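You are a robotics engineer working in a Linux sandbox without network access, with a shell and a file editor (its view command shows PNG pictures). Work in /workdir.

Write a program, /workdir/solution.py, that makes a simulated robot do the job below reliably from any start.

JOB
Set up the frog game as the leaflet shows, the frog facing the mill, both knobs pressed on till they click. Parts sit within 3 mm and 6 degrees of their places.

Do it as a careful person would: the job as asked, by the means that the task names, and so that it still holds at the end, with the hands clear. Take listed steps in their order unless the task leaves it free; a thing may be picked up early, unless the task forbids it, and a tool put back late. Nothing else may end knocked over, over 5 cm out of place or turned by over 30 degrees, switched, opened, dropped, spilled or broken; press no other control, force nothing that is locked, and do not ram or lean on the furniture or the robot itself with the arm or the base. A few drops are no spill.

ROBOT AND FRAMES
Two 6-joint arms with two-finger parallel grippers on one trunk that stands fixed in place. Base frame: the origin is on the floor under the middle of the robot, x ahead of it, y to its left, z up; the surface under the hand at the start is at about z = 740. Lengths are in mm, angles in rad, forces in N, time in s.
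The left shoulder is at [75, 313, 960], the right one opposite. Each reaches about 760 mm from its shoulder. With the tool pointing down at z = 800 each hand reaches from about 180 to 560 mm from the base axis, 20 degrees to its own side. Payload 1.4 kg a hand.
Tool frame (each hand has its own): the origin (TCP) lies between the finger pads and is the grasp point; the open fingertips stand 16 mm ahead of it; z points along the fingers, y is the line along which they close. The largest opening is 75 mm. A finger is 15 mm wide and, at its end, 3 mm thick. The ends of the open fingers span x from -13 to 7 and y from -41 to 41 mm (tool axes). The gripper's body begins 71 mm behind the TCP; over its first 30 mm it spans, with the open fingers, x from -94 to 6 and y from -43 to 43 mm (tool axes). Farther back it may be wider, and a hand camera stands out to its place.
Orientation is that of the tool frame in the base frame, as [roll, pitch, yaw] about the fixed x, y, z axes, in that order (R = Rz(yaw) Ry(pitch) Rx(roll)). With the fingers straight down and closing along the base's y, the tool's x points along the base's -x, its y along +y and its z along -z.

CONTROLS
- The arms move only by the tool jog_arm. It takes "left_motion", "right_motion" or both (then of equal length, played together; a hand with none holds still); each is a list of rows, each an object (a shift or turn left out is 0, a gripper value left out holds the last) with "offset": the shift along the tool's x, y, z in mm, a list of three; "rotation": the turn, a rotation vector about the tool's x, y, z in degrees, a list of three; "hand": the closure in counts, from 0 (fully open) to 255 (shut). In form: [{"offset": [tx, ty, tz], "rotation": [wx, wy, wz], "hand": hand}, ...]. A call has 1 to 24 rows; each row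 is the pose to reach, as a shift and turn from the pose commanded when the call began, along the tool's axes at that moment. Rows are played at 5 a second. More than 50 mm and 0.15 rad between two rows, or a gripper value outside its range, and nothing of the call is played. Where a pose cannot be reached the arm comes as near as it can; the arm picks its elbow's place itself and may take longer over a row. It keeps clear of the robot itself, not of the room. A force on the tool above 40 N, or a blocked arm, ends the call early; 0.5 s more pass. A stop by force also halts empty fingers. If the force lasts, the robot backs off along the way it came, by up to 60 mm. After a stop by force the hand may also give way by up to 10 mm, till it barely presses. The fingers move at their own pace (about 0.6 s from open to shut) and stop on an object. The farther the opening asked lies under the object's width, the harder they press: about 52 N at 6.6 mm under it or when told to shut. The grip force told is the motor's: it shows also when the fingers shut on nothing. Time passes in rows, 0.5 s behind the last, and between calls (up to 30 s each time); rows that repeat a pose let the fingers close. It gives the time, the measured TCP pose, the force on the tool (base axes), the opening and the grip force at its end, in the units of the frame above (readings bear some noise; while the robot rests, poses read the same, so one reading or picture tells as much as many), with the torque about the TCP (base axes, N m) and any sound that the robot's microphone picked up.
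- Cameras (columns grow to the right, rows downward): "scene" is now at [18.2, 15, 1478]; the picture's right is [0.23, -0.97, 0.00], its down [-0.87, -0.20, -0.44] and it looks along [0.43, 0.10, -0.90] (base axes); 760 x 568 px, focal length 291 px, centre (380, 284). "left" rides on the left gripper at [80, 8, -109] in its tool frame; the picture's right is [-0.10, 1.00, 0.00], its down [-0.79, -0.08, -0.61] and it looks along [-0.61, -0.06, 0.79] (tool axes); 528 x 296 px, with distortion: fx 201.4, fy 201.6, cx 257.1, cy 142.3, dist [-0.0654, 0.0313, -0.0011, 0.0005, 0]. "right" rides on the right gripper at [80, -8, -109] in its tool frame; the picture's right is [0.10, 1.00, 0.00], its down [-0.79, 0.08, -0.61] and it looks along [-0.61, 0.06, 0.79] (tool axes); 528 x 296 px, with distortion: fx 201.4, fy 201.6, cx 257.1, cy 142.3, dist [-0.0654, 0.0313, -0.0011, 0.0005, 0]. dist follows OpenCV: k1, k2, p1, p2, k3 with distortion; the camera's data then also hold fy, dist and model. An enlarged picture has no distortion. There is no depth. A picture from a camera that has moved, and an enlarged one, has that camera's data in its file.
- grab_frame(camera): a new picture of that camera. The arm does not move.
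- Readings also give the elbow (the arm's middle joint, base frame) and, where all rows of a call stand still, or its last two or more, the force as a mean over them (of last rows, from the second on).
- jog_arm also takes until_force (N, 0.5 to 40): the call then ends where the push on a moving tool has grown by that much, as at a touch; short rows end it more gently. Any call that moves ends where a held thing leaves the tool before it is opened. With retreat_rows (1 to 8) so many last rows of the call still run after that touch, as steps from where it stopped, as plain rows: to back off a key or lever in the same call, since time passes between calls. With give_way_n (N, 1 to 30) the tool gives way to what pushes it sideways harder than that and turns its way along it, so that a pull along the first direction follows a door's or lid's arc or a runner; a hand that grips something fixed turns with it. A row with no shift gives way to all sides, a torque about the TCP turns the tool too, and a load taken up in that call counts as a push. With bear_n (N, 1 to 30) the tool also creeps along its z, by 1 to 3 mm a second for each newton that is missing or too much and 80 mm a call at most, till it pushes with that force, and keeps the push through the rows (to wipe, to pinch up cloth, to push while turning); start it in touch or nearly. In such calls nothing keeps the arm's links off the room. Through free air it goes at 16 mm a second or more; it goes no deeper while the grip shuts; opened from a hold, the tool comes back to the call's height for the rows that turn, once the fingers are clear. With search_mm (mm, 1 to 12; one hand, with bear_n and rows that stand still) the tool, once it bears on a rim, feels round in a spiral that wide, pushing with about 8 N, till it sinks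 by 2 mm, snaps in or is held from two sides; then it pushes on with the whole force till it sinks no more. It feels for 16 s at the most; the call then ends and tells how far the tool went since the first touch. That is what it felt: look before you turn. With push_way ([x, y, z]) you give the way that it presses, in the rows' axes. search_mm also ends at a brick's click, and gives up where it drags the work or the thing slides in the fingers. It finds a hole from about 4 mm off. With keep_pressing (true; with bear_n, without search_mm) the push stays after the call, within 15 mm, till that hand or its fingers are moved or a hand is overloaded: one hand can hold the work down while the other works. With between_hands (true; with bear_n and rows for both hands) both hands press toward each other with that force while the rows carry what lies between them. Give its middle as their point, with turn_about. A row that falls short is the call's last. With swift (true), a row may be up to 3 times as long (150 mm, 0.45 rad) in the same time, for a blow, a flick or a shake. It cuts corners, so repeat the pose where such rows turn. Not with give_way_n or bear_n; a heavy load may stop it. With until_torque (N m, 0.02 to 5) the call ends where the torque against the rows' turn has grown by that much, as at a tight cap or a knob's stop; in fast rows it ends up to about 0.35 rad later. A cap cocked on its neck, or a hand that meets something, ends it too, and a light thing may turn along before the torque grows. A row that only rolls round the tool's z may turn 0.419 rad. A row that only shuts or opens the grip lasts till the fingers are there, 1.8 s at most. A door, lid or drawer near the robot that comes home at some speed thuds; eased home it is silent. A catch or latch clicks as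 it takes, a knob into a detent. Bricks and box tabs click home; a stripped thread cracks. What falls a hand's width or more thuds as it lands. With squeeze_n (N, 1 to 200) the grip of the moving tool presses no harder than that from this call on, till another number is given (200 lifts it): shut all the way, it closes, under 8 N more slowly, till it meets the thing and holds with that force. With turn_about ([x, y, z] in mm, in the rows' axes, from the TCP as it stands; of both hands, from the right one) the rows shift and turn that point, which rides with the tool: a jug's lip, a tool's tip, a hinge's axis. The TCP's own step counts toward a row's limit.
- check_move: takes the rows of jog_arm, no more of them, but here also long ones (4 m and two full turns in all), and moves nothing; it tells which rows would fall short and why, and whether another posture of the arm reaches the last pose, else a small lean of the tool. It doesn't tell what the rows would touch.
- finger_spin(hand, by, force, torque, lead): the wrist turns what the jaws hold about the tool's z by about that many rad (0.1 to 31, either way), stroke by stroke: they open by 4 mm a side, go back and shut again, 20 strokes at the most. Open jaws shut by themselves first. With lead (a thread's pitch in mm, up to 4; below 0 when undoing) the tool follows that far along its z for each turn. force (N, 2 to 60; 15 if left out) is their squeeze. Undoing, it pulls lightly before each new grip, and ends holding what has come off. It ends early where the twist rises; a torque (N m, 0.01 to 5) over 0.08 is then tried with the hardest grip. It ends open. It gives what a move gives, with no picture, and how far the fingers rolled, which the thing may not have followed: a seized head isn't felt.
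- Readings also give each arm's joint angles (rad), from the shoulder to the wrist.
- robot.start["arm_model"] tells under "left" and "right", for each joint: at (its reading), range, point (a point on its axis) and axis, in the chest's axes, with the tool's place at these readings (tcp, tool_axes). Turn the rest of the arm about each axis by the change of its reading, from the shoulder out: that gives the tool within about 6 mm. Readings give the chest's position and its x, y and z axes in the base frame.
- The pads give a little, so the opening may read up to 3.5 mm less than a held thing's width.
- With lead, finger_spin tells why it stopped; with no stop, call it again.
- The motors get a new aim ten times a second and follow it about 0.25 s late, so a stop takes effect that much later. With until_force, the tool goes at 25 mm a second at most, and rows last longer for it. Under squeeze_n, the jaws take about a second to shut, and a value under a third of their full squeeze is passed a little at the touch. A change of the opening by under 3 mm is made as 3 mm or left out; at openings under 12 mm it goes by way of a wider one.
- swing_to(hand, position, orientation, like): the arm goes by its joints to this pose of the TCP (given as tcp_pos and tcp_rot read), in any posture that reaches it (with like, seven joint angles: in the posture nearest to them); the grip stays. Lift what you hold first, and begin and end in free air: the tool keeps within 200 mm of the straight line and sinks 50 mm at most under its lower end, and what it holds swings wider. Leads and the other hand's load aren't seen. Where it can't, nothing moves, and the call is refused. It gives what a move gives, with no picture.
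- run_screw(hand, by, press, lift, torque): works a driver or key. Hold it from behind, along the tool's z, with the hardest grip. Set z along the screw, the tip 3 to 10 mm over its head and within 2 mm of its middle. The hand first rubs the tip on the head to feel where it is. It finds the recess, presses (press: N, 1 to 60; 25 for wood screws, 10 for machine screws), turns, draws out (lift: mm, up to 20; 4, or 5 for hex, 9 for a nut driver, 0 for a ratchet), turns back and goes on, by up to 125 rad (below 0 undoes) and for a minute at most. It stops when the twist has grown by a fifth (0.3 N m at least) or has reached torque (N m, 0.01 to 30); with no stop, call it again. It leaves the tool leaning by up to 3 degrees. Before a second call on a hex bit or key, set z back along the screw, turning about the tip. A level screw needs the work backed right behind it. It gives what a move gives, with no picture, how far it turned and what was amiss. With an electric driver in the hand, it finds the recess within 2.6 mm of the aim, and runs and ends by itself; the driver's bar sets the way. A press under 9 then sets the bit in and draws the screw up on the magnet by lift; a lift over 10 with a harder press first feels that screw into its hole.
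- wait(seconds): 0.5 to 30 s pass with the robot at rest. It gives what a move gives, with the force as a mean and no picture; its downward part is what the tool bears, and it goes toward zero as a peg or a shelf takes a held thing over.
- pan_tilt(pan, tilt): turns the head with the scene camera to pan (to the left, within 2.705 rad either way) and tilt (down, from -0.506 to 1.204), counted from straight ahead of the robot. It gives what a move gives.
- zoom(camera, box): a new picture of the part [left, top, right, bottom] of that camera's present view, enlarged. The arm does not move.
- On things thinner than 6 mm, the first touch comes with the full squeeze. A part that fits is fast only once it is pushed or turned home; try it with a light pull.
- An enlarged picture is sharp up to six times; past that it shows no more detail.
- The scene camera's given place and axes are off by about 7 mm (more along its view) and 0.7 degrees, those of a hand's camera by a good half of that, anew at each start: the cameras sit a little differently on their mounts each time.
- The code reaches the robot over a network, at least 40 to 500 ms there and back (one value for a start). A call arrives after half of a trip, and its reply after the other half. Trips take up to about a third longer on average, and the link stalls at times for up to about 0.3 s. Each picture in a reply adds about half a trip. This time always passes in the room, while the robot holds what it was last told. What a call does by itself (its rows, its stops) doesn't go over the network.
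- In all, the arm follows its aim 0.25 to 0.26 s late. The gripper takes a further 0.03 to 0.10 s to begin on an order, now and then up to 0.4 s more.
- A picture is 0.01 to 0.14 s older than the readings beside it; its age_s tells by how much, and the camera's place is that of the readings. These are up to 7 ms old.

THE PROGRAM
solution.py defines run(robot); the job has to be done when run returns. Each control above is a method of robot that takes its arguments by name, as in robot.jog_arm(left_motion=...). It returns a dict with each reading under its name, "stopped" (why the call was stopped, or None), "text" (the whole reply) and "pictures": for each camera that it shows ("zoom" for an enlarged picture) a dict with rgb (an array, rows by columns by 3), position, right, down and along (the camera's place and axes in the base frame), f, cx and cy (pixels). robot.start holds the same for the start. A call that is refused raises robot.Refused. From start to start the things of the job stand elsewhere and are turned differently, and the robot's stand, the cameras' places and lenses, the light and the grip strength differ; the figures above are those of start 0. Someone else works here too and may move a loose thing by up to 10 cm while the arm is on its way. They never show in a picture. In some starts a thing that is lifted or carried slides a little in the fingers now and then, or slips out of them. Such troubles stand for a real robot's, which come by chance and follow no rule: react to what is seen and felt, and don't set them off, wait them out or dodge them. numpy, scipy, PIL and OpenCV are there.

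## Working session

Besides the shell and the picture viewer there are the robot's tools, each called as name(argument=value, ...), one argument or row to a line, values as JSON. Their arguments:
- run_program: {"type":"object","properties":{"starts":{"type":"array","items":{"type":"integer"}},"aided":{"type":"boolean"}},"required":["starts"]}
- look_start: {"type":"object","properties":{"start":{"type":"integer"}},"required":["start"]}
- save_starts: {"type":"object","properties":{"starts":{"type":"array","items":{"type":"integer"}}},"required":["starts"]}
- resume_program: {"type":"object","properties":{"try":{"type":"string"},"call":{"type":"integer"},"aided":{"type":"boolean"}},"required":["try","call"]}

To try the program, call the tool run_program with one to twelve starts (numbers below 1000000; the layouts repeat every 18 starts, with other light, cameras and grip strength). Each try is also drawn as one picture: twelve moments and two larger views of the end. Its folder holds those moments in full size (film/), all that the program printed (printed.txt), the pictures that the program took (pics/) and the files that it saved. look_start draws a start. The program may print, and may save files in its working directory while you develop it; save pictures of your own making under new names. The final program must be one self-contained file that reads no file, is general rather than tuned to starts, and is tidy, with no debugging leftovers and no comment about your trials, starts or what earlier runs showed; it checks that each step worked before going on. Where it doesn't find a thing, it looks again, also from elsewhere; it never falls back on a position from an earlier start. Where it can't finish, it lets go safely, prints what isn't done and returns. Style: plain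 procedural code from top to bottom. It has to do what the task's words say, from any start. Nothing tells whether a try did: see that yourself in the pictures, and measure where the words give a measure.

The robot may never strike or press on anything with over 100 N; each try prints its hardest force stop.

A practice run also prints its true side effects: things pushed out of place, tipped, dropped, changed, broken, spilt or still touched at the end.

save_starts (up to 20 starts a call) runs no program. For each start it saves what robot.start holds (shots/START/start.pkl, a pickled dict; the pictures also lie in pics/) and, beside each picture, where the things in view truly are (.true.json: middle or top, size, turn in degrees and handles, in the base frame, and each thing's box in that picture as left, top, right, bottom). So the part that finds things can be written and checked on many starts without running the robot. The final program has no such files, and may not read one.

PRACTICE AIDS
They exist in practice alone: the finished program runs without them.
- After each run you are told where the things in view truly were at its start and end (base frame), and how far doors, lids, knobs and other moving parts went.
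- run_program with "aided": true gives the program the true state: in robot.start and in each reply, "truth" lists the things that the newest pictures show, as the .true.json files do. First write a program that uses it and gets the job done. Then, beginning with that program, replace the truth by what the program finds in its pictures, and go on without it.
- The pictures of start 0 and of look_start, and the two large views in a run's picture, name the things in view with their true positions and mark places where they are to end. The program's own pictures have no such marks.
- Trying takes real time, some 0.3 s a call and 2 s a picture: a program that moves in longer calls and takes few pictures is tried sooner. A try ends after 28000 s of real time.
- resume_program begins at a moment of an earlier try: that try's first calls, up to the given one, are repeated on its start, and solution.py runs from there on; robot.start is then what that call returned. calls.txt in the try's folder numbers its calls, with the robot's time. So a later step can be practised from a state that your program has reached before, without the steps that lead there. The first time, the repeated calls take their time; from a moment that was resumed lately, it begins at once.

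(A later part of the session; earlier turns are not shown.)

run_program(
  starts=[0,1,2,3,4,5,6,7,8,9,10,11],
  aided=true,
)

```text
start 0: the program ran to its end; ended at 1173 s after 866 calls; force stops 1, the hardest at 45 N; side effects: none; picture: runs/020_start0/film.png
truly, at the start (base frame, mm): tall post middle [511.0, 350.0, 794.0], turned -93.0 degrees; short post middle [396.0, 269.0, 769.0], turned -63.0 degrees; tall post middle [574.0, 432.0, 794.0], turned -84.0 degrees; short post middle [378.0, 405.0, 769.0], turned -110.0 degrees; back panel middle [540.0, 310.0, 792.0], turned 0.0 degrees; side panel middle [540.0, 260.0, 784.0], turned 0.0 degrees; side panel middle [540.0, 210.0, 784.0], turned 0.0 degrees; cast frog middle [655.0, -268.0, 773.0], turned -99.0 degrees; mill frame middle [560.0, -236.0, 763.0], turned -128.0 degrees; paddle wheel middle [446.0, -243.0, 753.0], turned -56.0 degrees; bridge middle [603.0, -369.0, 767.0], turned -104.0 degrees; bridge middle [496.0, -341.0, 767.0], turned -119.0 degrees; post knob middle [375.0, -271.0, 754.0], turned -117.0 degrees; post knob middle [387.0, -341.0, 754.0], turned -69.0 degrees
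truly, at the end (base frame, mm): tall post middle [650.0, -157.0, 812.0], turned 90.0 degrees; short post middle [446.0, -157.0, 787.0], turned 180.0 degrees; tall post middle [650.0, 127.0, 812.0], turned -90.0 degrees; short post middle [446.0, 127.0, 787.0], turned -180.0 degrees; back panel middle [582.0, 194.0, 772.0], turned 29.0 degrees; side panel middle [565.0, 130.0, 785.0], turned 71.0 degrees; side panel middle [586.0, 254.0, 771.0], turned 19.0 degrees; cast frog middle [655.0, -268.0, 773.0], turned -99.0 degrees; mill frame middle [560.0, -236.0, 763.0], turned -128.0 degrees; paddle wheel middle [422.0, -249.0, 753.0], turned -87.0 degrees; bridge middle [603.0, -369.0, 767.0], turned -104.0 degrees; bridge middle [496.0, -341.0, 767.0], turned -119.0 degrees; post knob middle [650.0, 127.0, 871.0], turned -64.0 degrees; post knob middle [650.0, -157.0, 871.0], turned 128.0 degrees
Setback: CHAOS: the held thing left the tool
Setback: there is no way to get at the back panel
Setback: there is no way to get at the back panel
Setback: the side panel is no longer where it was seen
Setback: the fingers did not get the side panel as planned
Setback: the side panel is no longer where it was seen
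Setback: the fingers did not get the side panel as planned
While clearing the hands: the arm stopped: stopped in row 5 (left hand): the held thing left the tool; the commanded pose is now the measured one
Setback: the fingers did not get the side panel as planned
While clearing the hands: the arm stopped: stopped in row 6 (left hand): the held thing left the tool; the commanded pose is now the measured one
Setback: the arm stopped: stopped in row 1 (left hand): the force on the tool passed its limit at 45 N (the readings are from after the stop); the commanded pose is now the measured one
Setback: the side panel does not sit in the hand as it should
While clearing the hands: CHAOS: the held thing left the tool
Setback: CHAOS: the held thing left the tool
Setback: there is no way to get at the side panel
Setback: there is no way to get at the side panel
Setback: there is no way to get at the side panel
Setback: there is no way to get at the side panel
Setback: CHAOS: the held thing left the tool
Setback: CHAOS: the held thing left the tool
The frog game is set up.

start 1: the program ran to its end; ended at 951 s after 754 calls; force stops 0; side effects: none; picture: runs/020_start1/film.png
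truly, at the start (base frame, mm): tall post middle [740.0, 301.0, 794.0], turned -92.0 degrees; short post middle [493.0, 390.0, 769.0], turned -63.0 degrees; tall post middle [612.0, 429.0, 794.0], turned -84.0 degrees; short post middle [496.0, 443.0, 769.0], turned -58.0 degrees; back panel middle [540.0, 310.0, 792.0], turned 0.0 degrees; side panel middle [540.0, 260.0, 784.0], turned 0.0 degrees; side panel middle [540.0, 210.0, 784.0], turned 0.0 degrees; cast frog middle [649.0, -259.0, 773.0], turned -64.0 degrees; mill frame middle [512.0, -231.0, 763.0], turned -101.0 degrees; paddle wheel middle [401.0, -246.0, 753.0], turned -55.0 degrees; bridge middle [599.0, -355.0, 767.0], turned -110.0 degrees; bridge middle [506.0, -380.0, 767.0], turned -76.0 degrees; post knob middle [409.0, -313.0, 754.0], turned -106.0 degrees; post knob middle [535.0, -460.0, 754.0], turned -73.0 degrees
truly, at the end (base frame, mm): tall post middle [650.0, -160.0, 812.0], turned 180.0 degrees; short post middle [446.0, -159.0, 787.0], turned -90.0 degrees; tall post middle [652.0, 124.0, 812.0], turned -90.0 degrees; short post middle [448.0, 126.0, 787.0], turned 180.0 degrees; back panel middle [593.0, 204.0, 768.0], turned 13.0 degrees; side panel middle [547.0, -159.0, 813.0], turned 0.0 degrees; side panel middle [549.0, 125.0, 813.0], turned 0.0 degrees; cast frog middle [649.0, -259.0, 773.0], turned -64.0 degrees; mill frame middle [512.0, -231.0, 763.0], turned -101.0 degrees; paddle wheel middle [401.0, -246.0, 753.0], turned -55.0 degrees; bridge middle [599.0, -355.0, 767.0], turned -110.0 degrees; bridge middle [506.0, -380.0, 767.0], turned -76.0 degrees; post knob middle [652.0, 124.0, 871.0], turned -146.0 degrees; post knob middle [650.0, -160.0, 871.0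], turned -36.0 degrees
Setback: CHAOS: the held thing left the tool
Setback: the back panel is no longer where it was seen
Setback: the back panel is no longer where it was seen
Setback: the back panel is no longer where it was seen
Setback: the back panel is no longer where it was seen
Setback: the back panel is no longer where it was seen
Setback: the side panel is no longer where it was seen
Setback: CHAOS: the held thing left the tool
Setback: the side panel is no longer where it was seen
Setback: the side panel does not sit in the hand as it should
While clearing the hands: CHAOS: the held thing left the tool
Setback: CHAOS: the held thing left the tool
Setback: CHAOS: the held thing left the tool
The frog game is set up.

start 2: the program ran to its end; ended at 761 s after 674 calls; force stops 0; side effects: none; picture: runs/020_start2/film.png
truly, at the start (base frame, mm): short post middle [436.0, 345.0, 769.0], turned -125.0 degrees; tall post middle [625.0, 345.0, 794.0], turned -61.0 degrees; short post middle [350.0, 361.0, 769.0], turned -65.0 degrees; back panel middle [540.0, 310.0, 792.0], turned 0.0 degrees; side panel middle [540.0, 260.0, 784.0], turned 0.0 degrees; side panel middle [540.0, 210.0, 784.0], turned 0.0 degrees; cast frog middle [635.0, -230.0, 773.0], turned -109.0 degrees; mill frame middle [541.0, -276.0, 763.0], turned -83.0 degrees; paddle wheel middle [333.0, -255.0, 753.0], turned -66.0 degrees; bridge middle [620.0, -313.0, 767.0], turned -88.0 degrees; bridge middle [533.0, -422.0, 767.0], turned -120.0 degrees; post knob middle [459.0, -219.0, 754.0], turned -103.0 degrees; post knob middle [426.0, -451.0, 754.0], turned -72.0 degrees; game board middle [550.0, -15.0, 757.0], turned -90.0 degrees
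truly, at the end (base frame, mm): tall post middle [652.0, 128.0, 812.0], turned -90.0 degrees; short post middle [448.0, 127.0, 787.0], turned 180.0 degrees; tall post middle [652.0, -157.0, 812.0], turned -90.0 degrees; short post middle [448.0, -157.0, 787.0], turned 180.0 degrees; back panel middle [651.0, -14.0, 821.0], turned -90.0 degrees; side panel middle [551.0, 128.0, 813.0], turned 0.0 degrees; side panel middle [550.0, -157.0, 813.0], turned 0.0 degrees; cast frog middle [635.0, -230.0, 773.0], turned -109.0 degrees; mill frame middle [541.0, -276.0, 763.0], turned -83.0 degrees; paddle wheel middle [333.0, -255.0, 753.0], turned -66.0 degrees; bridge middle [620.0, -313.0, 767.0], turned -88.0 degrees; bridge middle [533.0, -422.0, 767.0], turned -120.0 degrees; post knob middle [652.0, 128.0, 871.0], turned -99.0 degrees; post knob middle [652.0, -157.0, 871.0], turned -19.0 degrees
Setback: CHAOS: the held thing left the tool
Setback: CHAOS: the held thing left the tool
Setback: CHAOS: the held thing left the tool
Setback: CHAOS: the held thing left the tool
Setback: CHAOS: the held thing left the tool
The frog game is set up.

start 3: the program ran to its end; ended at 954 s after 810 calls; force stops 0; side effects: none; picture: runs/020_start3/film.png
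truly, at the start (base frame, mm): tall post middle [766.0, 260.0, 794.0], turned -87.0 degrees; short post middle [494.0, 357.0, 769.0], turned -112.0 degrees; tall post middle [565.0, 352.0, 794.0], turned -70.0 degrees; short post middle [306.0, 268.0, 769.0], turned -114.0 degrees; back panel middle [540.0, 310.0, 792.0], turned 0.0 degrees; side panel middle [540.0, 260.0, 784.0], turned 0.0 degrees; side panel middle [540.0, 210.0, 784.0], turned 0.0 degrees; cast frog middle [636.0, -280.0, 773.0], turned -99.0 degrees; mill frame middle [503.0, -255.0, 763.0], turned -129.0 degrees; paddle wheel middle [326.0, -151.0, 753.0], turned -58.0 degrees; bridge middle [613.0, -382.0, 767.0], turned -116.0 degrees; bridge middle [516.0, -346.0, 767.0], turned -117.0 degrees; post knob middle [398.0, -359.0, 754.0], turned -114.0 degrees; post knob middle [310.0, -398.0, 754.0], turned -98.0 degrees
truly, at the end (base frame, mm): tall post middle [650.0, -157.0, 812.0], turned 180.0 degrees; short post middle [447.0, 127.0, 787.0], turned 90.0 degrees; tall post middle [651.0, 127.0, 812.0], turned 180.0 degrees; short post middle [446.0, -156.0, 787.0], turned 90.0 degrees; back panel middle [650.0, -16.0, 821.0], turned -90.0 degrees; side panel middle [548.0, -157.0, 813.0], turned 0.0 degrees; side panel middle [495.0, 361.0, 746.0], turned -12.0 degrees; cast frog middle [636.0, -280.0, 773.0], turned -99.0 degrees; mill frame middle [503.0, -255.0, 763.0], turned -129.0 degrees; paddle wheel middle [410.0, 453.0, 753.0], turned 16.0 degrees; bridge middle [613.0, -382.0, 767.0], turned -116.0 degrees; bridge middle [516.0, -346.0, 767.0], turned -117.0 degrees; post knob middle [651.0, 127.0, 871.0], turned -48.0 degrees; post knob middle [650.0, -157.0, 871.0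], turned -82.0 degrees
Setback: CHAOS: the held thing left the tool
Setback: CHAOS: the held thing left the tool
Setback: the fingers did not get the side panel as planned
Setback: CHAOS: the held thing left the tool
Setback: there is no way to get at the side panel
Setback: there is no way to get at the side panel
Setback: CHAOS: the held thing left the tool
Setback: CHAOS: the held thing left the tool
The frog game is set up.

start 4: the program ran to its end; ended at 1294 s after 998 calls; force stops 0; side effects: none; picture: runs/020_start4/film.png
truly, at the start (base frame, mm): tall post middle [774.0, 344.0, 794.0], turned -83.0 degrees; short post middle [376.0, 341.0, 769.0], turned -102.0 degrees; tall post middle [566.0, 438.0, 794.0], turned -58.0 degrees; short post middle [516.0, 399.0, 769.0], turned -56.0 degrees; back panel middle [540.0, 310.0, 792.0], turned 0.0 degrees; side panel middle [540.0, 260.0, 784.0], turned 0.0 degrees; side panel middle [540.0, 210.0, 784.0], turned 0.0 degrees; cast frog middle [626.0, -287.0, 773.0], turned -48.0 degrees; mill frame middle [491.0, -252.0, 763.0], turned -70.0 degrees; paddle wheel middle [363.0, -272.0, 753.0], turned -94.0 degrees; bridge middle [702.0, -397.0, 767.0], turned -115.0 degrees; bridge middle [515.0, -339.0, 767.0], turned -61.0 degrees; post knob middle [522.0, -413.0, 754.0], turned -107.0 degrees; post knob middle [321.0, -390.0, 754.0], turned -63.0 degrees
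truly, at the end (base frame, mm): tall post middle [654.0, -157.0, 812.0], turned 180.0 degrees; short post middle [450.0, -156.0, 787.0], turned 180.0 degrees; tall post middle [655.0, 127.0, 812.0], turned -90.0 degrees; short post middle [451.0, 128.0, 787.0], turned 180.0 degrees; back panel middle [417.0, 334.0, 743.0], turned 68.0 degrees; side panel middle [704.0, 149.0, 743.0], turned -28.0 degrees; side panel middle [714.0, -16.0, 743.0], turned 90.0 degrees; cast frog middle [626.0, -287.0, 773.0], turned -48.0 degrees; mill frame middle [491.0, -252.0, 763.0], turned -70.0 degrees; paddle wheel middle [363.0, -272.0, 753.0], turned -94.0 degrees; bridge middle [702.0, -397.0, 767.0], turned -115.0 degrees; bridge middle [514.0, -339.0, 767.0], turned -61.0 degrees; post knob middle [398.0, -455.0, 753.0], turned -81.0 degrees; post knob middle [655.0, 127.0, 871.0], turned 0.0 degrees
Setback: CHAOS: the held thing left the tool
Setback: CHAOS: the held thing left the tool
Setback: CHAOS: the held thing left the tool
Setback: there is no way to get at the side panel
Setback: there is no way to get at the side panel
Setback: there is no way to get at the side panel
Setback: CHAOS: the held thing left the tool
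Setback: CHAOS: the held thing left the tool
Setback: the knob is no longer where it was seen
Setback: the knob is no longer where it was seen
Setback: the knob is no longer where it was seen
Setback: the knob is no longer where it was seen
Setback: the knob is no longer where it was seen
Setback: the knob does not go in
The frog game is set up.

start 5: the program ran to its end; ended at 747 s after 586 calls; force stops 0; side effects: none; picture: runs/020_start5/film.png
truly, at the start (base frame, mm): tall post middle [681.0, 415.0, 794.0], turned -108.0 degrees; short post middle [497.0, 376.0, 769.0], turned -115.0 degrees; tall post middle [678.0, 361.0, 794.0], turned -113.0 degrees; short post middle [330.0, 342.0, 769.0], turned -121.0 degrees; back panel middle [540.0, 310.0, 792.0], turned 0.0 degrees; side panel middle [540.0, 260.0, 784.0], turned 0.0 degrees; side panel middle [540.0, 210.0, 784.0], turned 0.0 degrees; cast frog middle [673.0, -249.0, 773.0], turned -85.0 degrees; mill frame middle [562.0, -241.0, 763.0], turned -83.0 degrees; paddle wheel middle [453.0, -271.0, 753.0], turned -57.0 degrees; bridge middle [597.0, -348.0, 767.0], turned -103.0 degrees; bridge middle [503.0, -427.0, 767.0], turned -116.0 degrees; post knob middle [460.0, -348.0, 754.0], turned -98.0 degrees; post knob middle [332.0, -378.0, 754.0], turned -57.0 degrees
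truly, at the end (base frame, mm): tall post middle [681.0, 415.0, 794.0], turned -108.0 degrees; short post middle [497.0, 376.0, 769.0], turned -115.0 degrees; tall post middle [678.0, 361.0, 794.0], turned -113.0 degrees; short post middle [330.0, 342.0, 769.0], turned -121.0 degrees; back panel middle [540.0, 310.0, 792.0], turned 0.0 degrees; side panel middle [540.0, 260.0, 784.0], turned 0.0 degrees; side panel middle [540.0, 210.0, 784.0], turned 0.0 degrees; cast frog middle [617.0, -205.0, 773.0], turned -72.0 degrees; mill frame middle [491.0, -14.0, 788.0], turned -89.0 degrees; paddle wheel middle [491.0, -13.0, 799.0], turned 91.0 degrees; bridge middle [509.0, 72.0, 792.0], turned -89.0 degrees; bridge middle [509.0, -100.0, 792.0], turned -90.0 degrees; post knob middle [460.0, -348.0, 754.0], turned -98.0 degrees; post knob middle [332.0, -378.0, 754.0], turned -57.0 degrees
Setback: CHAOS: the held thing left the tool
Setback: the fingers did not get the frog as planned
Setback: the fingers did not get the frog as planned
Setback: the fingers did not get the frog as planned
Setback: the fingers did not get the frog as planned
Setback: the fingers did not get the frog as planned
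Setback: the fingers did not get the frog as planned
Setback: CHAOS: the held thing left the tool
Setback: CHAOS: the held thing left the tool
Setback: CHAOS: the held thing left the tool
Setback: CHAOS: the held thing left the tool
The frog game is set up.

start 6: the program ran to its end; ended at 1571 s after 1111 calls; force stops 4, the hardest at 47 N; side effects: none; picture: runs/020_start6/film.png
truly, at the start (base frame, mm): tall post middle [550.0, 440.0, 794.0], turned -119.0 degrees; short post middle [542.0, 391.0, 769.0], turned -110.0 degrees; tall post middle [483.0, 351.0, 794.0], turned -60.0 degrees; short post middle [482.0, 413.0, 769.0], turned -84.0 degrees; back panel middle [540.0, 310.0, 792.0], turned 0.0 degrees; side panel middle [540.0, 260.0, 784.0], turned 0.0 degrees; side panel middle [540.0, 210.0, 784.0], turned 0.0 degrees; cast frog middle [697.0, -275.0, 773.0], turned -82.0 degrees; mill frame middle [495.0, -282.0, 763.0], turned -118.0 degrees; paddle wheel middle [330.0, -224.0, 753.0], turned -105.0 degrees; bridge middle [689.0, -408.0, 767.0], turned -83.0 degrees; bridge middle [499.0, -398.0, 767.0], turned -79.0 degrees; post knob middle [573.0, -324.0, 754.0], turned -109.0 degrees; post knob middle [311.0, -369.0, 754.0], turned -50.0 degrees
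truly, at the end (base frame, mm): tall post middle [475.0, 515.0, 752.0], turned -4.0 degrees; short post middle [455.0, 134.0, 787.0], turned 0.0 degrees; tall post middle [661.0, -149.0, 812.0], turned -180.0 degrees; short post middle [463.0, 457.0, 752.0], turned -17.0 degrees; back panel middle [509.0, 481.0, 767.0], turned 30.0 degrees; side panel middle [540.0, 260.0, 784.0], turned 0.0 degrees; side panel middle [540.0, 210.0, 784.0], turned 0.0 degrees; cast frog middle [697.0, -275.0, 773.0], turned -82.0 degrees; mill frame middle [495.0, -282.0, 763.0], turned -118.0 degrees; paddle wheel middle [416.0, -405.0, 753.0], turned 165.0 degrees; bridge middle [689.0, -408.0, 767.0], turned -83.0 degrees; bridge middle [499.0, -398.0, 767.0], turned -79.0 degrees; post knob middle [573.0, -324.0, 754.0], turned -109.0 degrees; post knob middle [311.0, -369.0, 754.0], turned -50.0 degrees
Setback: CHAOS: the held thing left the tool
Setback: a post was taken for one of the other length
Setback: CHAOS: the held thing left the tool
Setback: the tall post does not sit in the hand as it should
While clearing the hands: the arm stopped: stopped in row 3 (left hand): the held thing left the tool; the commanded pose is now the measured one
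Setback: the tall post is no longer where it was seen
Setback: the tall post is no longer where it was seen
Setback: the short post is no longer where it was seen
Setback: the arm stopped: stopped in row 2 (left hand): the force on the tool passed its limit at 47 N (the readings are from after the stop); the commanded pose is now the measured one
Setback: the arm stopped: stopped in row 2 (left hand): the force on the tool passed its limit at 47 N (the readings are from after the stop); the commanded pose is now the measured one
Setback: the arm stopped: stopped in row 2 (left hand): the force on the tool passed its limit at 45 N (the readings are from after the stop); the commanded pose is now the measured one
Setback: the short post is no longer where it was seen
Setback: CHAOS: the held thing left the tool
Setback: the arm stopped: stopped in row 1 (left hand): the force on the tool passed its limit at 45 N (the readings are from after the stop); the commanded pose is now the measured one
Setback: the short post is no longer where it was seen
Setback: no tall post is to be seen
Setback: no tall post is to be seen
Setback: no tall post is to be seen
Setback: no tall post is to be seen
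Setback: no tall post is to be seen
The frog game is set up.

start 7: the program ran to its end; ended at 921 s after 749 calls; force stops 0; side effects: none; picture: runs/020_start7/film.png
truly, at the start (base frame, mm): tall post middle [575.0, 448.0, 794.0], turned -112.0 degrees; short post middle [362.0, 332.0, 769.0], turned -85.0 degrees; tall post middle [542.0, 367.0, 794.0], turned -107.0 degrees; short post middle [418.0, 430.0, 769.0], turned -94.0 degrees; back panel middle [540.0, 310.0, 792.0], turned 0.0 degrees; side panel middle [540.0, 260.0, 784.0], turned 0.0 degrees; side panel middle [540.0, 210.0, 784.0], turned 0.0 degrees; cast frog middle [613.0, -287.0, 773.0], turned -73.0 degrees; mill frame middle [478.0, -280.0, 763.0], turned -95.0 degrees; paddle wheel middle [361.0, -227.0, 753.0], turned -69.0 degrees; bridge middle [736.0, -356.0, 767.0], turned -111.0 degrees; bridge middle [580.0, -399.0, 767.0], turned -98.0 degrees; post knob middle [411.0, -304.0, 754.0], turned -63.0 degrees; post knob middle [488.0, -353.0, 754.0], turned -81.0 degrees
truly, at the end (base frame, mm): tall post middle [654.0, 124.0, 812.0], turned -90.0 degrees; short post middle [449.0, -159.0, 787.0], turned 180.0 degrees; tall post middle [653.0, -160.0, 812.0], turned 180.0 degrees; short post middle [450.0, 125.0, 787.0], turned 180.0 degrees; back panel middle [425.0, 325.0, 756.0], turned 56.0 degrees; side panel middle [529.0, 226.0, 778.0], turned 7.0 degrees; side panel middle [529.0, 179.0, 762.0], turned 0.0 degrees; cast frog middle [613.0, -287.0, 773.0], turned -73.0 degrees; mill frame middle [478.0, -280.0, 763.0], turned -95.0 degrees; paddle wheel middle [361.0, -227.0, 753.0], turned -69.0 degrees; bridge middle [736.0, -356.0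, 767.0], turned -111.0 degrees; bridge middle [580.0, -399.0, 767.0], turned -98.0 degrees; post knob middle [654.0, 124.0, 871.0], turned -49.0 degrees; post knob middle [653.0, -160.0, 871.0], turned 178.0 degrees
Setback: the back panel is no longer where it was seen
Setback: the back panel is no longer where it was seen
Setback: CHAOS: the held thing left the tool
Setback: CHAOS: the held thing left the tool
Setback: CHAOS: the held thing left the tool
Setback: there is no way to get at the side panel
Setback: there is no way to get at the side panel
Setback: there is no way to get at the side panel
Setback: there is no way to get at the side panel
Setback: there is no way to get at the side panel
Setback: there is no way to get at the side panel
Setback: there is no way to get at the side panel
Setback: there is no way to get at the side panel
Setback: there is no way to get at the side panel
Setback: there is no way to get at the side panel
Setback: CHAOS: the held thing left the tool
Setback: CHAOS: the held thing left the tool
The frog game is set up.

start 8: the program ran to its end; ended at 1057 s after 612 calls; force stops 0; side effects: none; picture: runs/020_start8/film.png
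truly, at the start (base frame, mm): tall post middle [727.0, 298.0, 794.0], turned -62.0 degrees; short post middle [451.0, 344.0, 769.0], turned -74.0 degrees; tall post middle [662.0, 369.0, 794.0], turned -57.0 degrees; short post middle [325.0, 377.0, 769.0], turned -53.0 degrees; back panel middle [540.0, 310.0, 792.0], turned 0.0 degrees; side panel middle [540.0, 260.0, 784.0], turned 0.0 degrees; side panel middle [540.0, 210.0, 784.0], turned 0.0 degrees; cast frog middle [670.0, -276.0, 773.0], turned -103.0 degrees; mill frame middle [580.0, -290.0, 763.0], turned -113.0 degrees; paddle wheel middle [412.0, -228.0, 753.0], turned -88.0 degrees; bridge middle [673.0, -400.0, 767.0], turned -90.0 degrees; bridge middle [587.0, -377.0, 767.0], turned -58.0 degrees; post knob middle [512.0, -301.0, 754.0], turned -99.0 degrees; post knob middle [440.0, -460.0, 754.0], turned -91.0 degrees
truly, at the end (base frame, mm): tall post middle [656.0, 136.0, 812.0], turned 1.0 degrees; short post middle [457.0, -151.0, 787.0], turned 91.0 degrees; tall post middle [661.0, -149.0, 812.0], turned -89.0 degrees; short post middle [452.0, 132.0, 787.0], turned 1.0 degrees; back panel middle [540.0, 313.0, 792.0], turned 0.0 degrees; side panel middle [540.0, 260.0, 784.0], turned 0.0 degrees; side panel middle [537.0, 213.0, 784.0], turned 0.0 degrees; cast frog middle [670.0, -276.0, 773.0], turned -103.0 degrees; mill frame middle [580.0, -290.0, 763.0], turned -113.0 degrees; paddle wheel middle [412.0, -228.0, 753.0], turned -88.0 degrees; bridge middle [673.0, -400.0, 767.0], turned -90.0 degrees; bridge middle [587.0, -377.0, 767.0], turned -58.0 degrees; post knob middle [512.0, -301.0, 754.0], turned -99.0 degrees; post knob middle [440.0, -460.0, 754.0], turned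 -91.0 degrees
Setback: CHAOS: the held thing left the tool
Setback: CHAOS: the held thing left the tool
Setback: the tall post is no longer where it was seen
Setback: CHAOS: the held thing left the tool
Setback: CHAOS: the held thing left the tool
The frog game is set up.

start 9: the program ran to its end; ended at 1588 s after 948 calls; force stops 0; side effects: none; picture: runs/020_start9/film.png
truly, at the start (base frame, mm): tall post middle [608.0, 370.0, 794.0], turned -116.0 degrees; short post middle [461.0, 368.0, 769.0], turned -102.0 degrees; tall post middle [637.0, 435.0, 794.0], turned -95.0 degrees; short post middle [320.0, 318.0, 769.0], turned -101.0 degrees; back panel middle [540.0, 310.0, 792.0], turned 0.0 degrees; side panel middle [540.0, 260.0, 784.0], turned 0.0 degrees; side panel middle [540.0, 210.0, 784.0], turned 0.0 degrees; cast frog middle [660.0, -245.0, 773.0], turned -98.0 degrees; mill frame middle [550.0, -234.0, 763.0], turned -85.0 degrees; paddle wheel middle [346.0, -187.0, 753.0], turned -62.0 degrees; bridge middle [698.0, -344.0, 767.0], turned -134.0 degrees; bridge middle [543.0, -373.0, 767.0], turned -57.0 degrees; post knob middle [341.0, -335.0, 754.0], turned -100.0 degrees; post knob middle [468.0, -415.0, 754.0], turned -119.0 degrees
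truly, at the end (base frame, mm): tall post middle [608.0, 370.0, 794.0], turned -116.0 degrees; short post middle [461.0, 368.0, 769.0], turned -102.0 degrees; tall post middle [637.0, 435.0, 794.0], turned -95.0 degrees; short post middle [320.0, 318.0, 769.0], turned -101.0 degrees; back panel middle [540.0, 310.0, 792.0], turned 0.0 degrees; side panel middle [540.0, 260.0, 784.0], turned 0.0 degrees; side panel middle [540.0, 210.0, 784.0], turned 0.0 degrees; cast frog middle [359.0, -492.0, 758.0], turned -58.0 degrees; mill frame middle [490.0, -15.0, 788.0], turned -90.0 degrees; paddle wheel middle [491.0, -17.0, 799.0], turned -90.0 degrees; bridge middle [509.0, -101.0, 792.0], turned -90.0 degrees; bridge middle [509.0, 71.0, 792.0], turned 90.0 degrees; post knob middle [341.0, -335.0, 754.0], turned -100.0 degrees; post knob middle [468.0, -415.0, 754.0], turned -119.0 degrees
Setback: the wheel is no longer where it was seen
Setback: CHAOS: the held thing left the tool
Setback: the frog is no longer where it was seen
Setback: the fingers did not get the frog as planned
Setback: the arm stopped: stopped in row 24 (right hand): the held thing left the tool; the commanded pose is now the measured one
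Setback: CHAOS: the held thing left the tool
Setback: CHAOS: the held thing left the tool
Setback: CHAOS: the held thing left the tool
Setback: CHAOS: the held thing left the tool
The frog game is set up.

start 10: the program ran to its end; ended at 1712 s after 1009 calls; force stops 0; side effects: none; picture: runs/020_start10/film.png
truly, at the start (base frame, mm): tall post middle [729.0, 373.0, 794.0], turned -58.0 degrees; short post middle [372.0, 348.0, 769.0], turned -120.0 degrees; tall post middle [629.0, 411.0, 794.0], turned -54.0 degrees; short post middle [473.0, 447.0, 769.0], turned -118.0 degrees; back panel middle [540.0, 310.0, 792.0], turned 0.0 degrees; side panel middle [540.0, 260.0, 784.0], turned 0.0 degrees; side panel middle [540.0, 210.0, 784.0], turned 0.0 degrees; cast frog middle [687.0, -242.0, 773.0], turned -82.0 degrees; mill frame middle [523.0, -235.0, 763.0], turned -118.0 degrees; paddle wheel middle [386.0, -239.0, 753.0], turned -97.0 degrees; bridge middle [620.0, -383.0, 767.0], turned -59.0 degrees; bridge middle [517.0, -360.0, 767.0], turned -117.0 degrees; post knob middle [425.0, -316.0, 754.0], turned -89.0 degrees; post knob middle [357.0, -408.0, 754.0], turned -123.0 degrees
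truly, at the end (base frame, mm): tall post middle [650.0, 128.0, 812.0], turned -90.0 degrees; short post middle [446.0, -156.0, 787.0], turned 180.0 degrees; tall post middle [650.0, -157.0, 812.0], turned 179.0 degrees; short post middle [446.0, 128.0, 787.0], turned 180.0 degrees; back panel middle [650.0, -13.0, 821.0], turned 90.0 degrees; side panel middle [547.0, -156.0, 813.0], turned 0.0 degrees; side panel middle [524.0, 183.0, 764.0], turned 0.0 degrees; cast frog middle [687.0, -242.0, 773.0], turned -82.0 degrees; mill frame middle [524.0, -233.0, 763.0], turned -118.0 degrees; paddle wheel middle [386.0, -239.0, 753.0], turned -97.0 degrees; bridge middle [620.0, -383.0, 767.0], turned -59.0 degrees; bridge middle [516.0, -360.0, 767.0], turned -117.0 degrees; post knob middle [650.0, 128.0, 871.0], turned 41.0 degrees; post knob middle [650.0, -157.0, 871.0], turned -25.0 degrees
Setback: CHAOS: the held thing left the tool
Setback: there is no way to get at the back panel
Setback: the right arm has no free way
Setback: CHAOS: the held thing left the tool
Setback: CHAOS: the held thing left the tool
Setback: the side panel is no longer where it was seen
Setback: the side panel is no longer where it was seen
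Setback: there is no way to get at the side panel
Setback: there is no way to get at the side panel
Setback: the side panel is no longer where it was seen
Setback: the side panel is no longer where it was seen
Setback: the side panel is no longer where it was seen
Setback: CHAOS: the held thing left the tool
Setback: the knob is no longer where it was seen
Setback: the knob sits askew in the hand
While clearing the hands: the arm stopped: stopped in row 1 (right hand): the held thing left the tool; the commanded pose is now the measured one
Setback: the knob is no longer where it was seen
Setback: the knob is no longer where it was seen
Setback: CHAOS: the held thing left the tool
The frog game is set up.

start 11: the program ran to its end; ended at 1349 s after 714 calls; force stops 5, the hardest at 40 N; side effects: none; picture: runs/020_start11/film.png
truly, at the start (base frame, mm): tall post middle [700.0, 276.0, 794.0], turned -66.0 degrees; short post middle [432.0, 348.0, 769.0], turned -73.0 degrees; tall post middle [643.0, 344.0, 794.0], turned -89.0 degrees; short post middle [443.0, 452.0, 769.0], turned -107.0 degrees; back panel middle [540.0, 310.0, 792.0], turned 0.0 degrees; side panel middle [540.0, 260.0, 784.0], turned 0.0 degrees; side panel middle [540.0, 210.0, 784.0], turned 0.0 degrees; cast frog middle [633.0, -252.0, 773.0], turned -64.0 degrees; mill frame middle [509.0, -269.0, 763.0], turned -126.0 degrees; paddle wheel middle [390.0, -158.0, 753.0], turned -76.0 degrees; bridge middle [750.0, -291.0, 767.0], turned -128.0 degrees; bridge middle [575.0, -422.0, 767.0], turned -102.0 degrees; post knob middle [314.0, -262.0, 754.0], turned -96.0 degrees; post knob middle [516.0, -405.0, 754.0], turned -77.0 degrees; game board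 middle [550.0, -15.0, 757.0], turned -90.0 degrees
truly, at the end (base frame, mm): 
Setback: CHAOS: the held thing left the tool
Setback: CHAOS: the held thing left the tool
Setback: no frog is to be seen
Setback: no frog is to be seen
Setback: no frog is to be seen
Setback: no frog is to be seen
Setback: no frog is to be seen
Setback: no frog is to be seen
Setback: the right arm has no free way
Setback: the right arm has no free way
Setback: the right arm has no free way
Setback: the right arm has no free way
Setback: the right arm has no free way
Setback: the right arm has no free way
Setback: the right arm has no free way
Setback: no wheel is to be seen
Setback: no wheel is to be seen
Setback: no wheel is to be seen
Setback: no wheel is to be seen
Setback: no wheel is to be seen
Setback: no wheel is to be seen
Setback: no wheel is to be seen
Setback: CHAOS: the held thing left the tool
While clearing the hands: the arm stopped: stopped in row 1 (right hand): the force on the tool passed its limit at 40 N (the readings are from after the stop); the commanded pose is now the measured one
While clearing the hands: the arm stopped: stopped in row 5 (right hand): the force on the tool passed its limit at 40 N (the readings are from after the stop); the commanded pose is now the measured one
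While clearing the hands: the arm stopped: stopped in row 4 (right hand): the force on the tool passed its limit at 40 N (the readings are from after the stop); the commanded pose is now the measured one
While clearing the hands: the arm stopped: stopped in row 3 (right hand): the force on the tool passed its limit at 40 N (the readings are from after the stop); the commanded pose is now the measured one
While clearing the hands: the arm stopped: stopped in row 5 (right hand): the force on the tool passed its limit at 40 N (the readings are from after the stop); the commanded pose is now the measured one
Setback: CHAOS: the held thing left the tool
Setback: the bridge is no longer where it was seen
Not done: a bridge is not in its place; a bridge is not in its place; the board is not back where it lay
```

```bash
cd /workdir; cat >> src/y_dev.py <<'E'


def print(*items, **options):
    import builtins
    if options or not str(items[0]).startswith(("Setback", "While")):
        builtins.print(*items, **options)
E
cat dev/lg.sh dev/st.sh; grep -nE "STEP|SETBACK|CHAOS|confirm|PLAN|grasp|DONE|DRAW|lost" runs/020_start5/log.txt | cut -d: -f2- | awk '$1>=60' | head -42 | cut -c1-200
```

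```text
# lg.sh RUN [grep -v pattern] : compact log
grep -v -E "${2:-confirm|settled|sight|follow|slide|CHECK|corners|closer}" /workdir/runs/$1/log.txt | sed 's/  */ /g; s/\[ /[/g; s/ \]/]/g; s/\. / /g; s/-0\([] ]\)/0\1/g' | cut -c1-${3:-150}
# st.sh RUN : one line per step
grep -E "STEP|SETBACK|DONE|HEARD|PLAN|miss|REFUSED|lost|END|Error" /workdir/runs/$1/log.txt | sed 's/  */ /g; s/the arm stopped: stopped in//; s/; the commanded.*//' | awk '/PLAN/{sub(/\[.*/,""); $1="";$2=""} /STEP/{sub(/ at \[.*\]/,""); $2=""} {printf "%s; ", $0} /DONE|SETBACK/{print ""}' | sed 's/  */ /g'
94 STEP frog at [44.  0.] 1
95 PLAN frog right 3.02 True 39 [-12.2   0.   39.5] [ 6.9  0.  -7.2] (61 61)
102 grasp 38.10 39
106 CHAOS drop frog 2 [ 645.1 -198.7  783.4]
109 SETBACK CHAOS: the held thing left the tool 
115 lost mill 0.50 1.00
116 confirm scene upright frog 238.65 [ 573.3 -223.5  740.1] -153.09 ((frog 0.39) (frog 0.32) (frog 0.36)) [7.1 1.1 3.6]
117 confirm scene upright mill 150.28 [ 537.7 -248.5  740. ] -153.85 ((mill 0.82) (mill 0.82) (mill 0.53)) [ 0.4  0.  -0. ]
118 confirm scene lying frog 261.60 [ 601.2 -210.2  764.5] 23.21 ((frog 0.74) (frog 0.41) (frog 0.40) (frog 0.32) (frog 0.74) (frog 0.28) (frog 0.38) (frog 0.39)) [ 0.7  0.1 -0.4]
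118 STEP frog at [44.  0.] 2
126 PLAN frog right 4.32 False 39 [ 1.   0.  35.3] [-6.4  0.  -7.7] (61 61)
133 grasp 44.00 39
133 SETBACK the fingers did not get the frog as planned 
138 STEP frog at [44.  0.] 3
146 PLAN frog right 5.78 False 39 [ 1.   0.  35.3] [-6.4  0.  -7.7] (61 61)
153 grasp 43.90 39
153 SETBACK the fingers did not get the frog as planned 
158 STEP frog at [44.  0.] 4
166 PLAN frog right 7.19 False 39 [ 1.   0.  35.3] [-6.4  0.  -7.7] (61 61)
174 grasp 44.70 39
174 SETBACK the fingers did not get the frog as planned 
179 STEP frog at [44.  0.] 5
187 PLAN frog right 8.55 False 39 [ 1.   0.  35.3] [-6.4  0.  -7.7] (61 61)
195 grasp 44.00 39
195 SETBACK the fingers did not get the frog as planned 
200 STEP frog at [44.  0.] 6
208 PLAN frog right 10.09 False 39 [ 1.   0.  35.3] [-6.4  0.  -7.7] (61 61)
215 grasp 44.00 39
215 SETBACK the fingers did not get the frog as planned 
220 STEP frog at [44.  0.] 7
228 PLAN frog right 11.56 False 39 [ 1.   0.  35.3] [-6.4  0.  -7.7] (61 61)
236 grasp 44.40 39
236 SETBACK the fingers did not get the frog as planned 
241 STEP frog at [44.  0.] 8
243 STEP mill at [-58.   0.] 1
244 PLAN mill right 2.41 True 60 [-2.9  0.  39.4] [ 2.4  0.  -9.7] (75.00 75.00)
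252 grasp 59.30 60
256 CHAOS drop mill 8 [432.7 -95.6 816.3]
259 SETBACK CHAOS: the held thing left the tool 
265 lost frog 0.31 1.00
266 confirm scene upright frog 152.90 [ 619.4 -204.4  740.1] 22.91 ((frog 0.82) (frog 0.48) (frog 0.46)) [ 1.   0.4 -0.4]
267 confirm scene upright mill 244.48 [430.1 -98.2 774. ] -163.39 ((mill 0.92) (mill 0.92) (mill 0.92)) [0.8 0.3 0. ]
```

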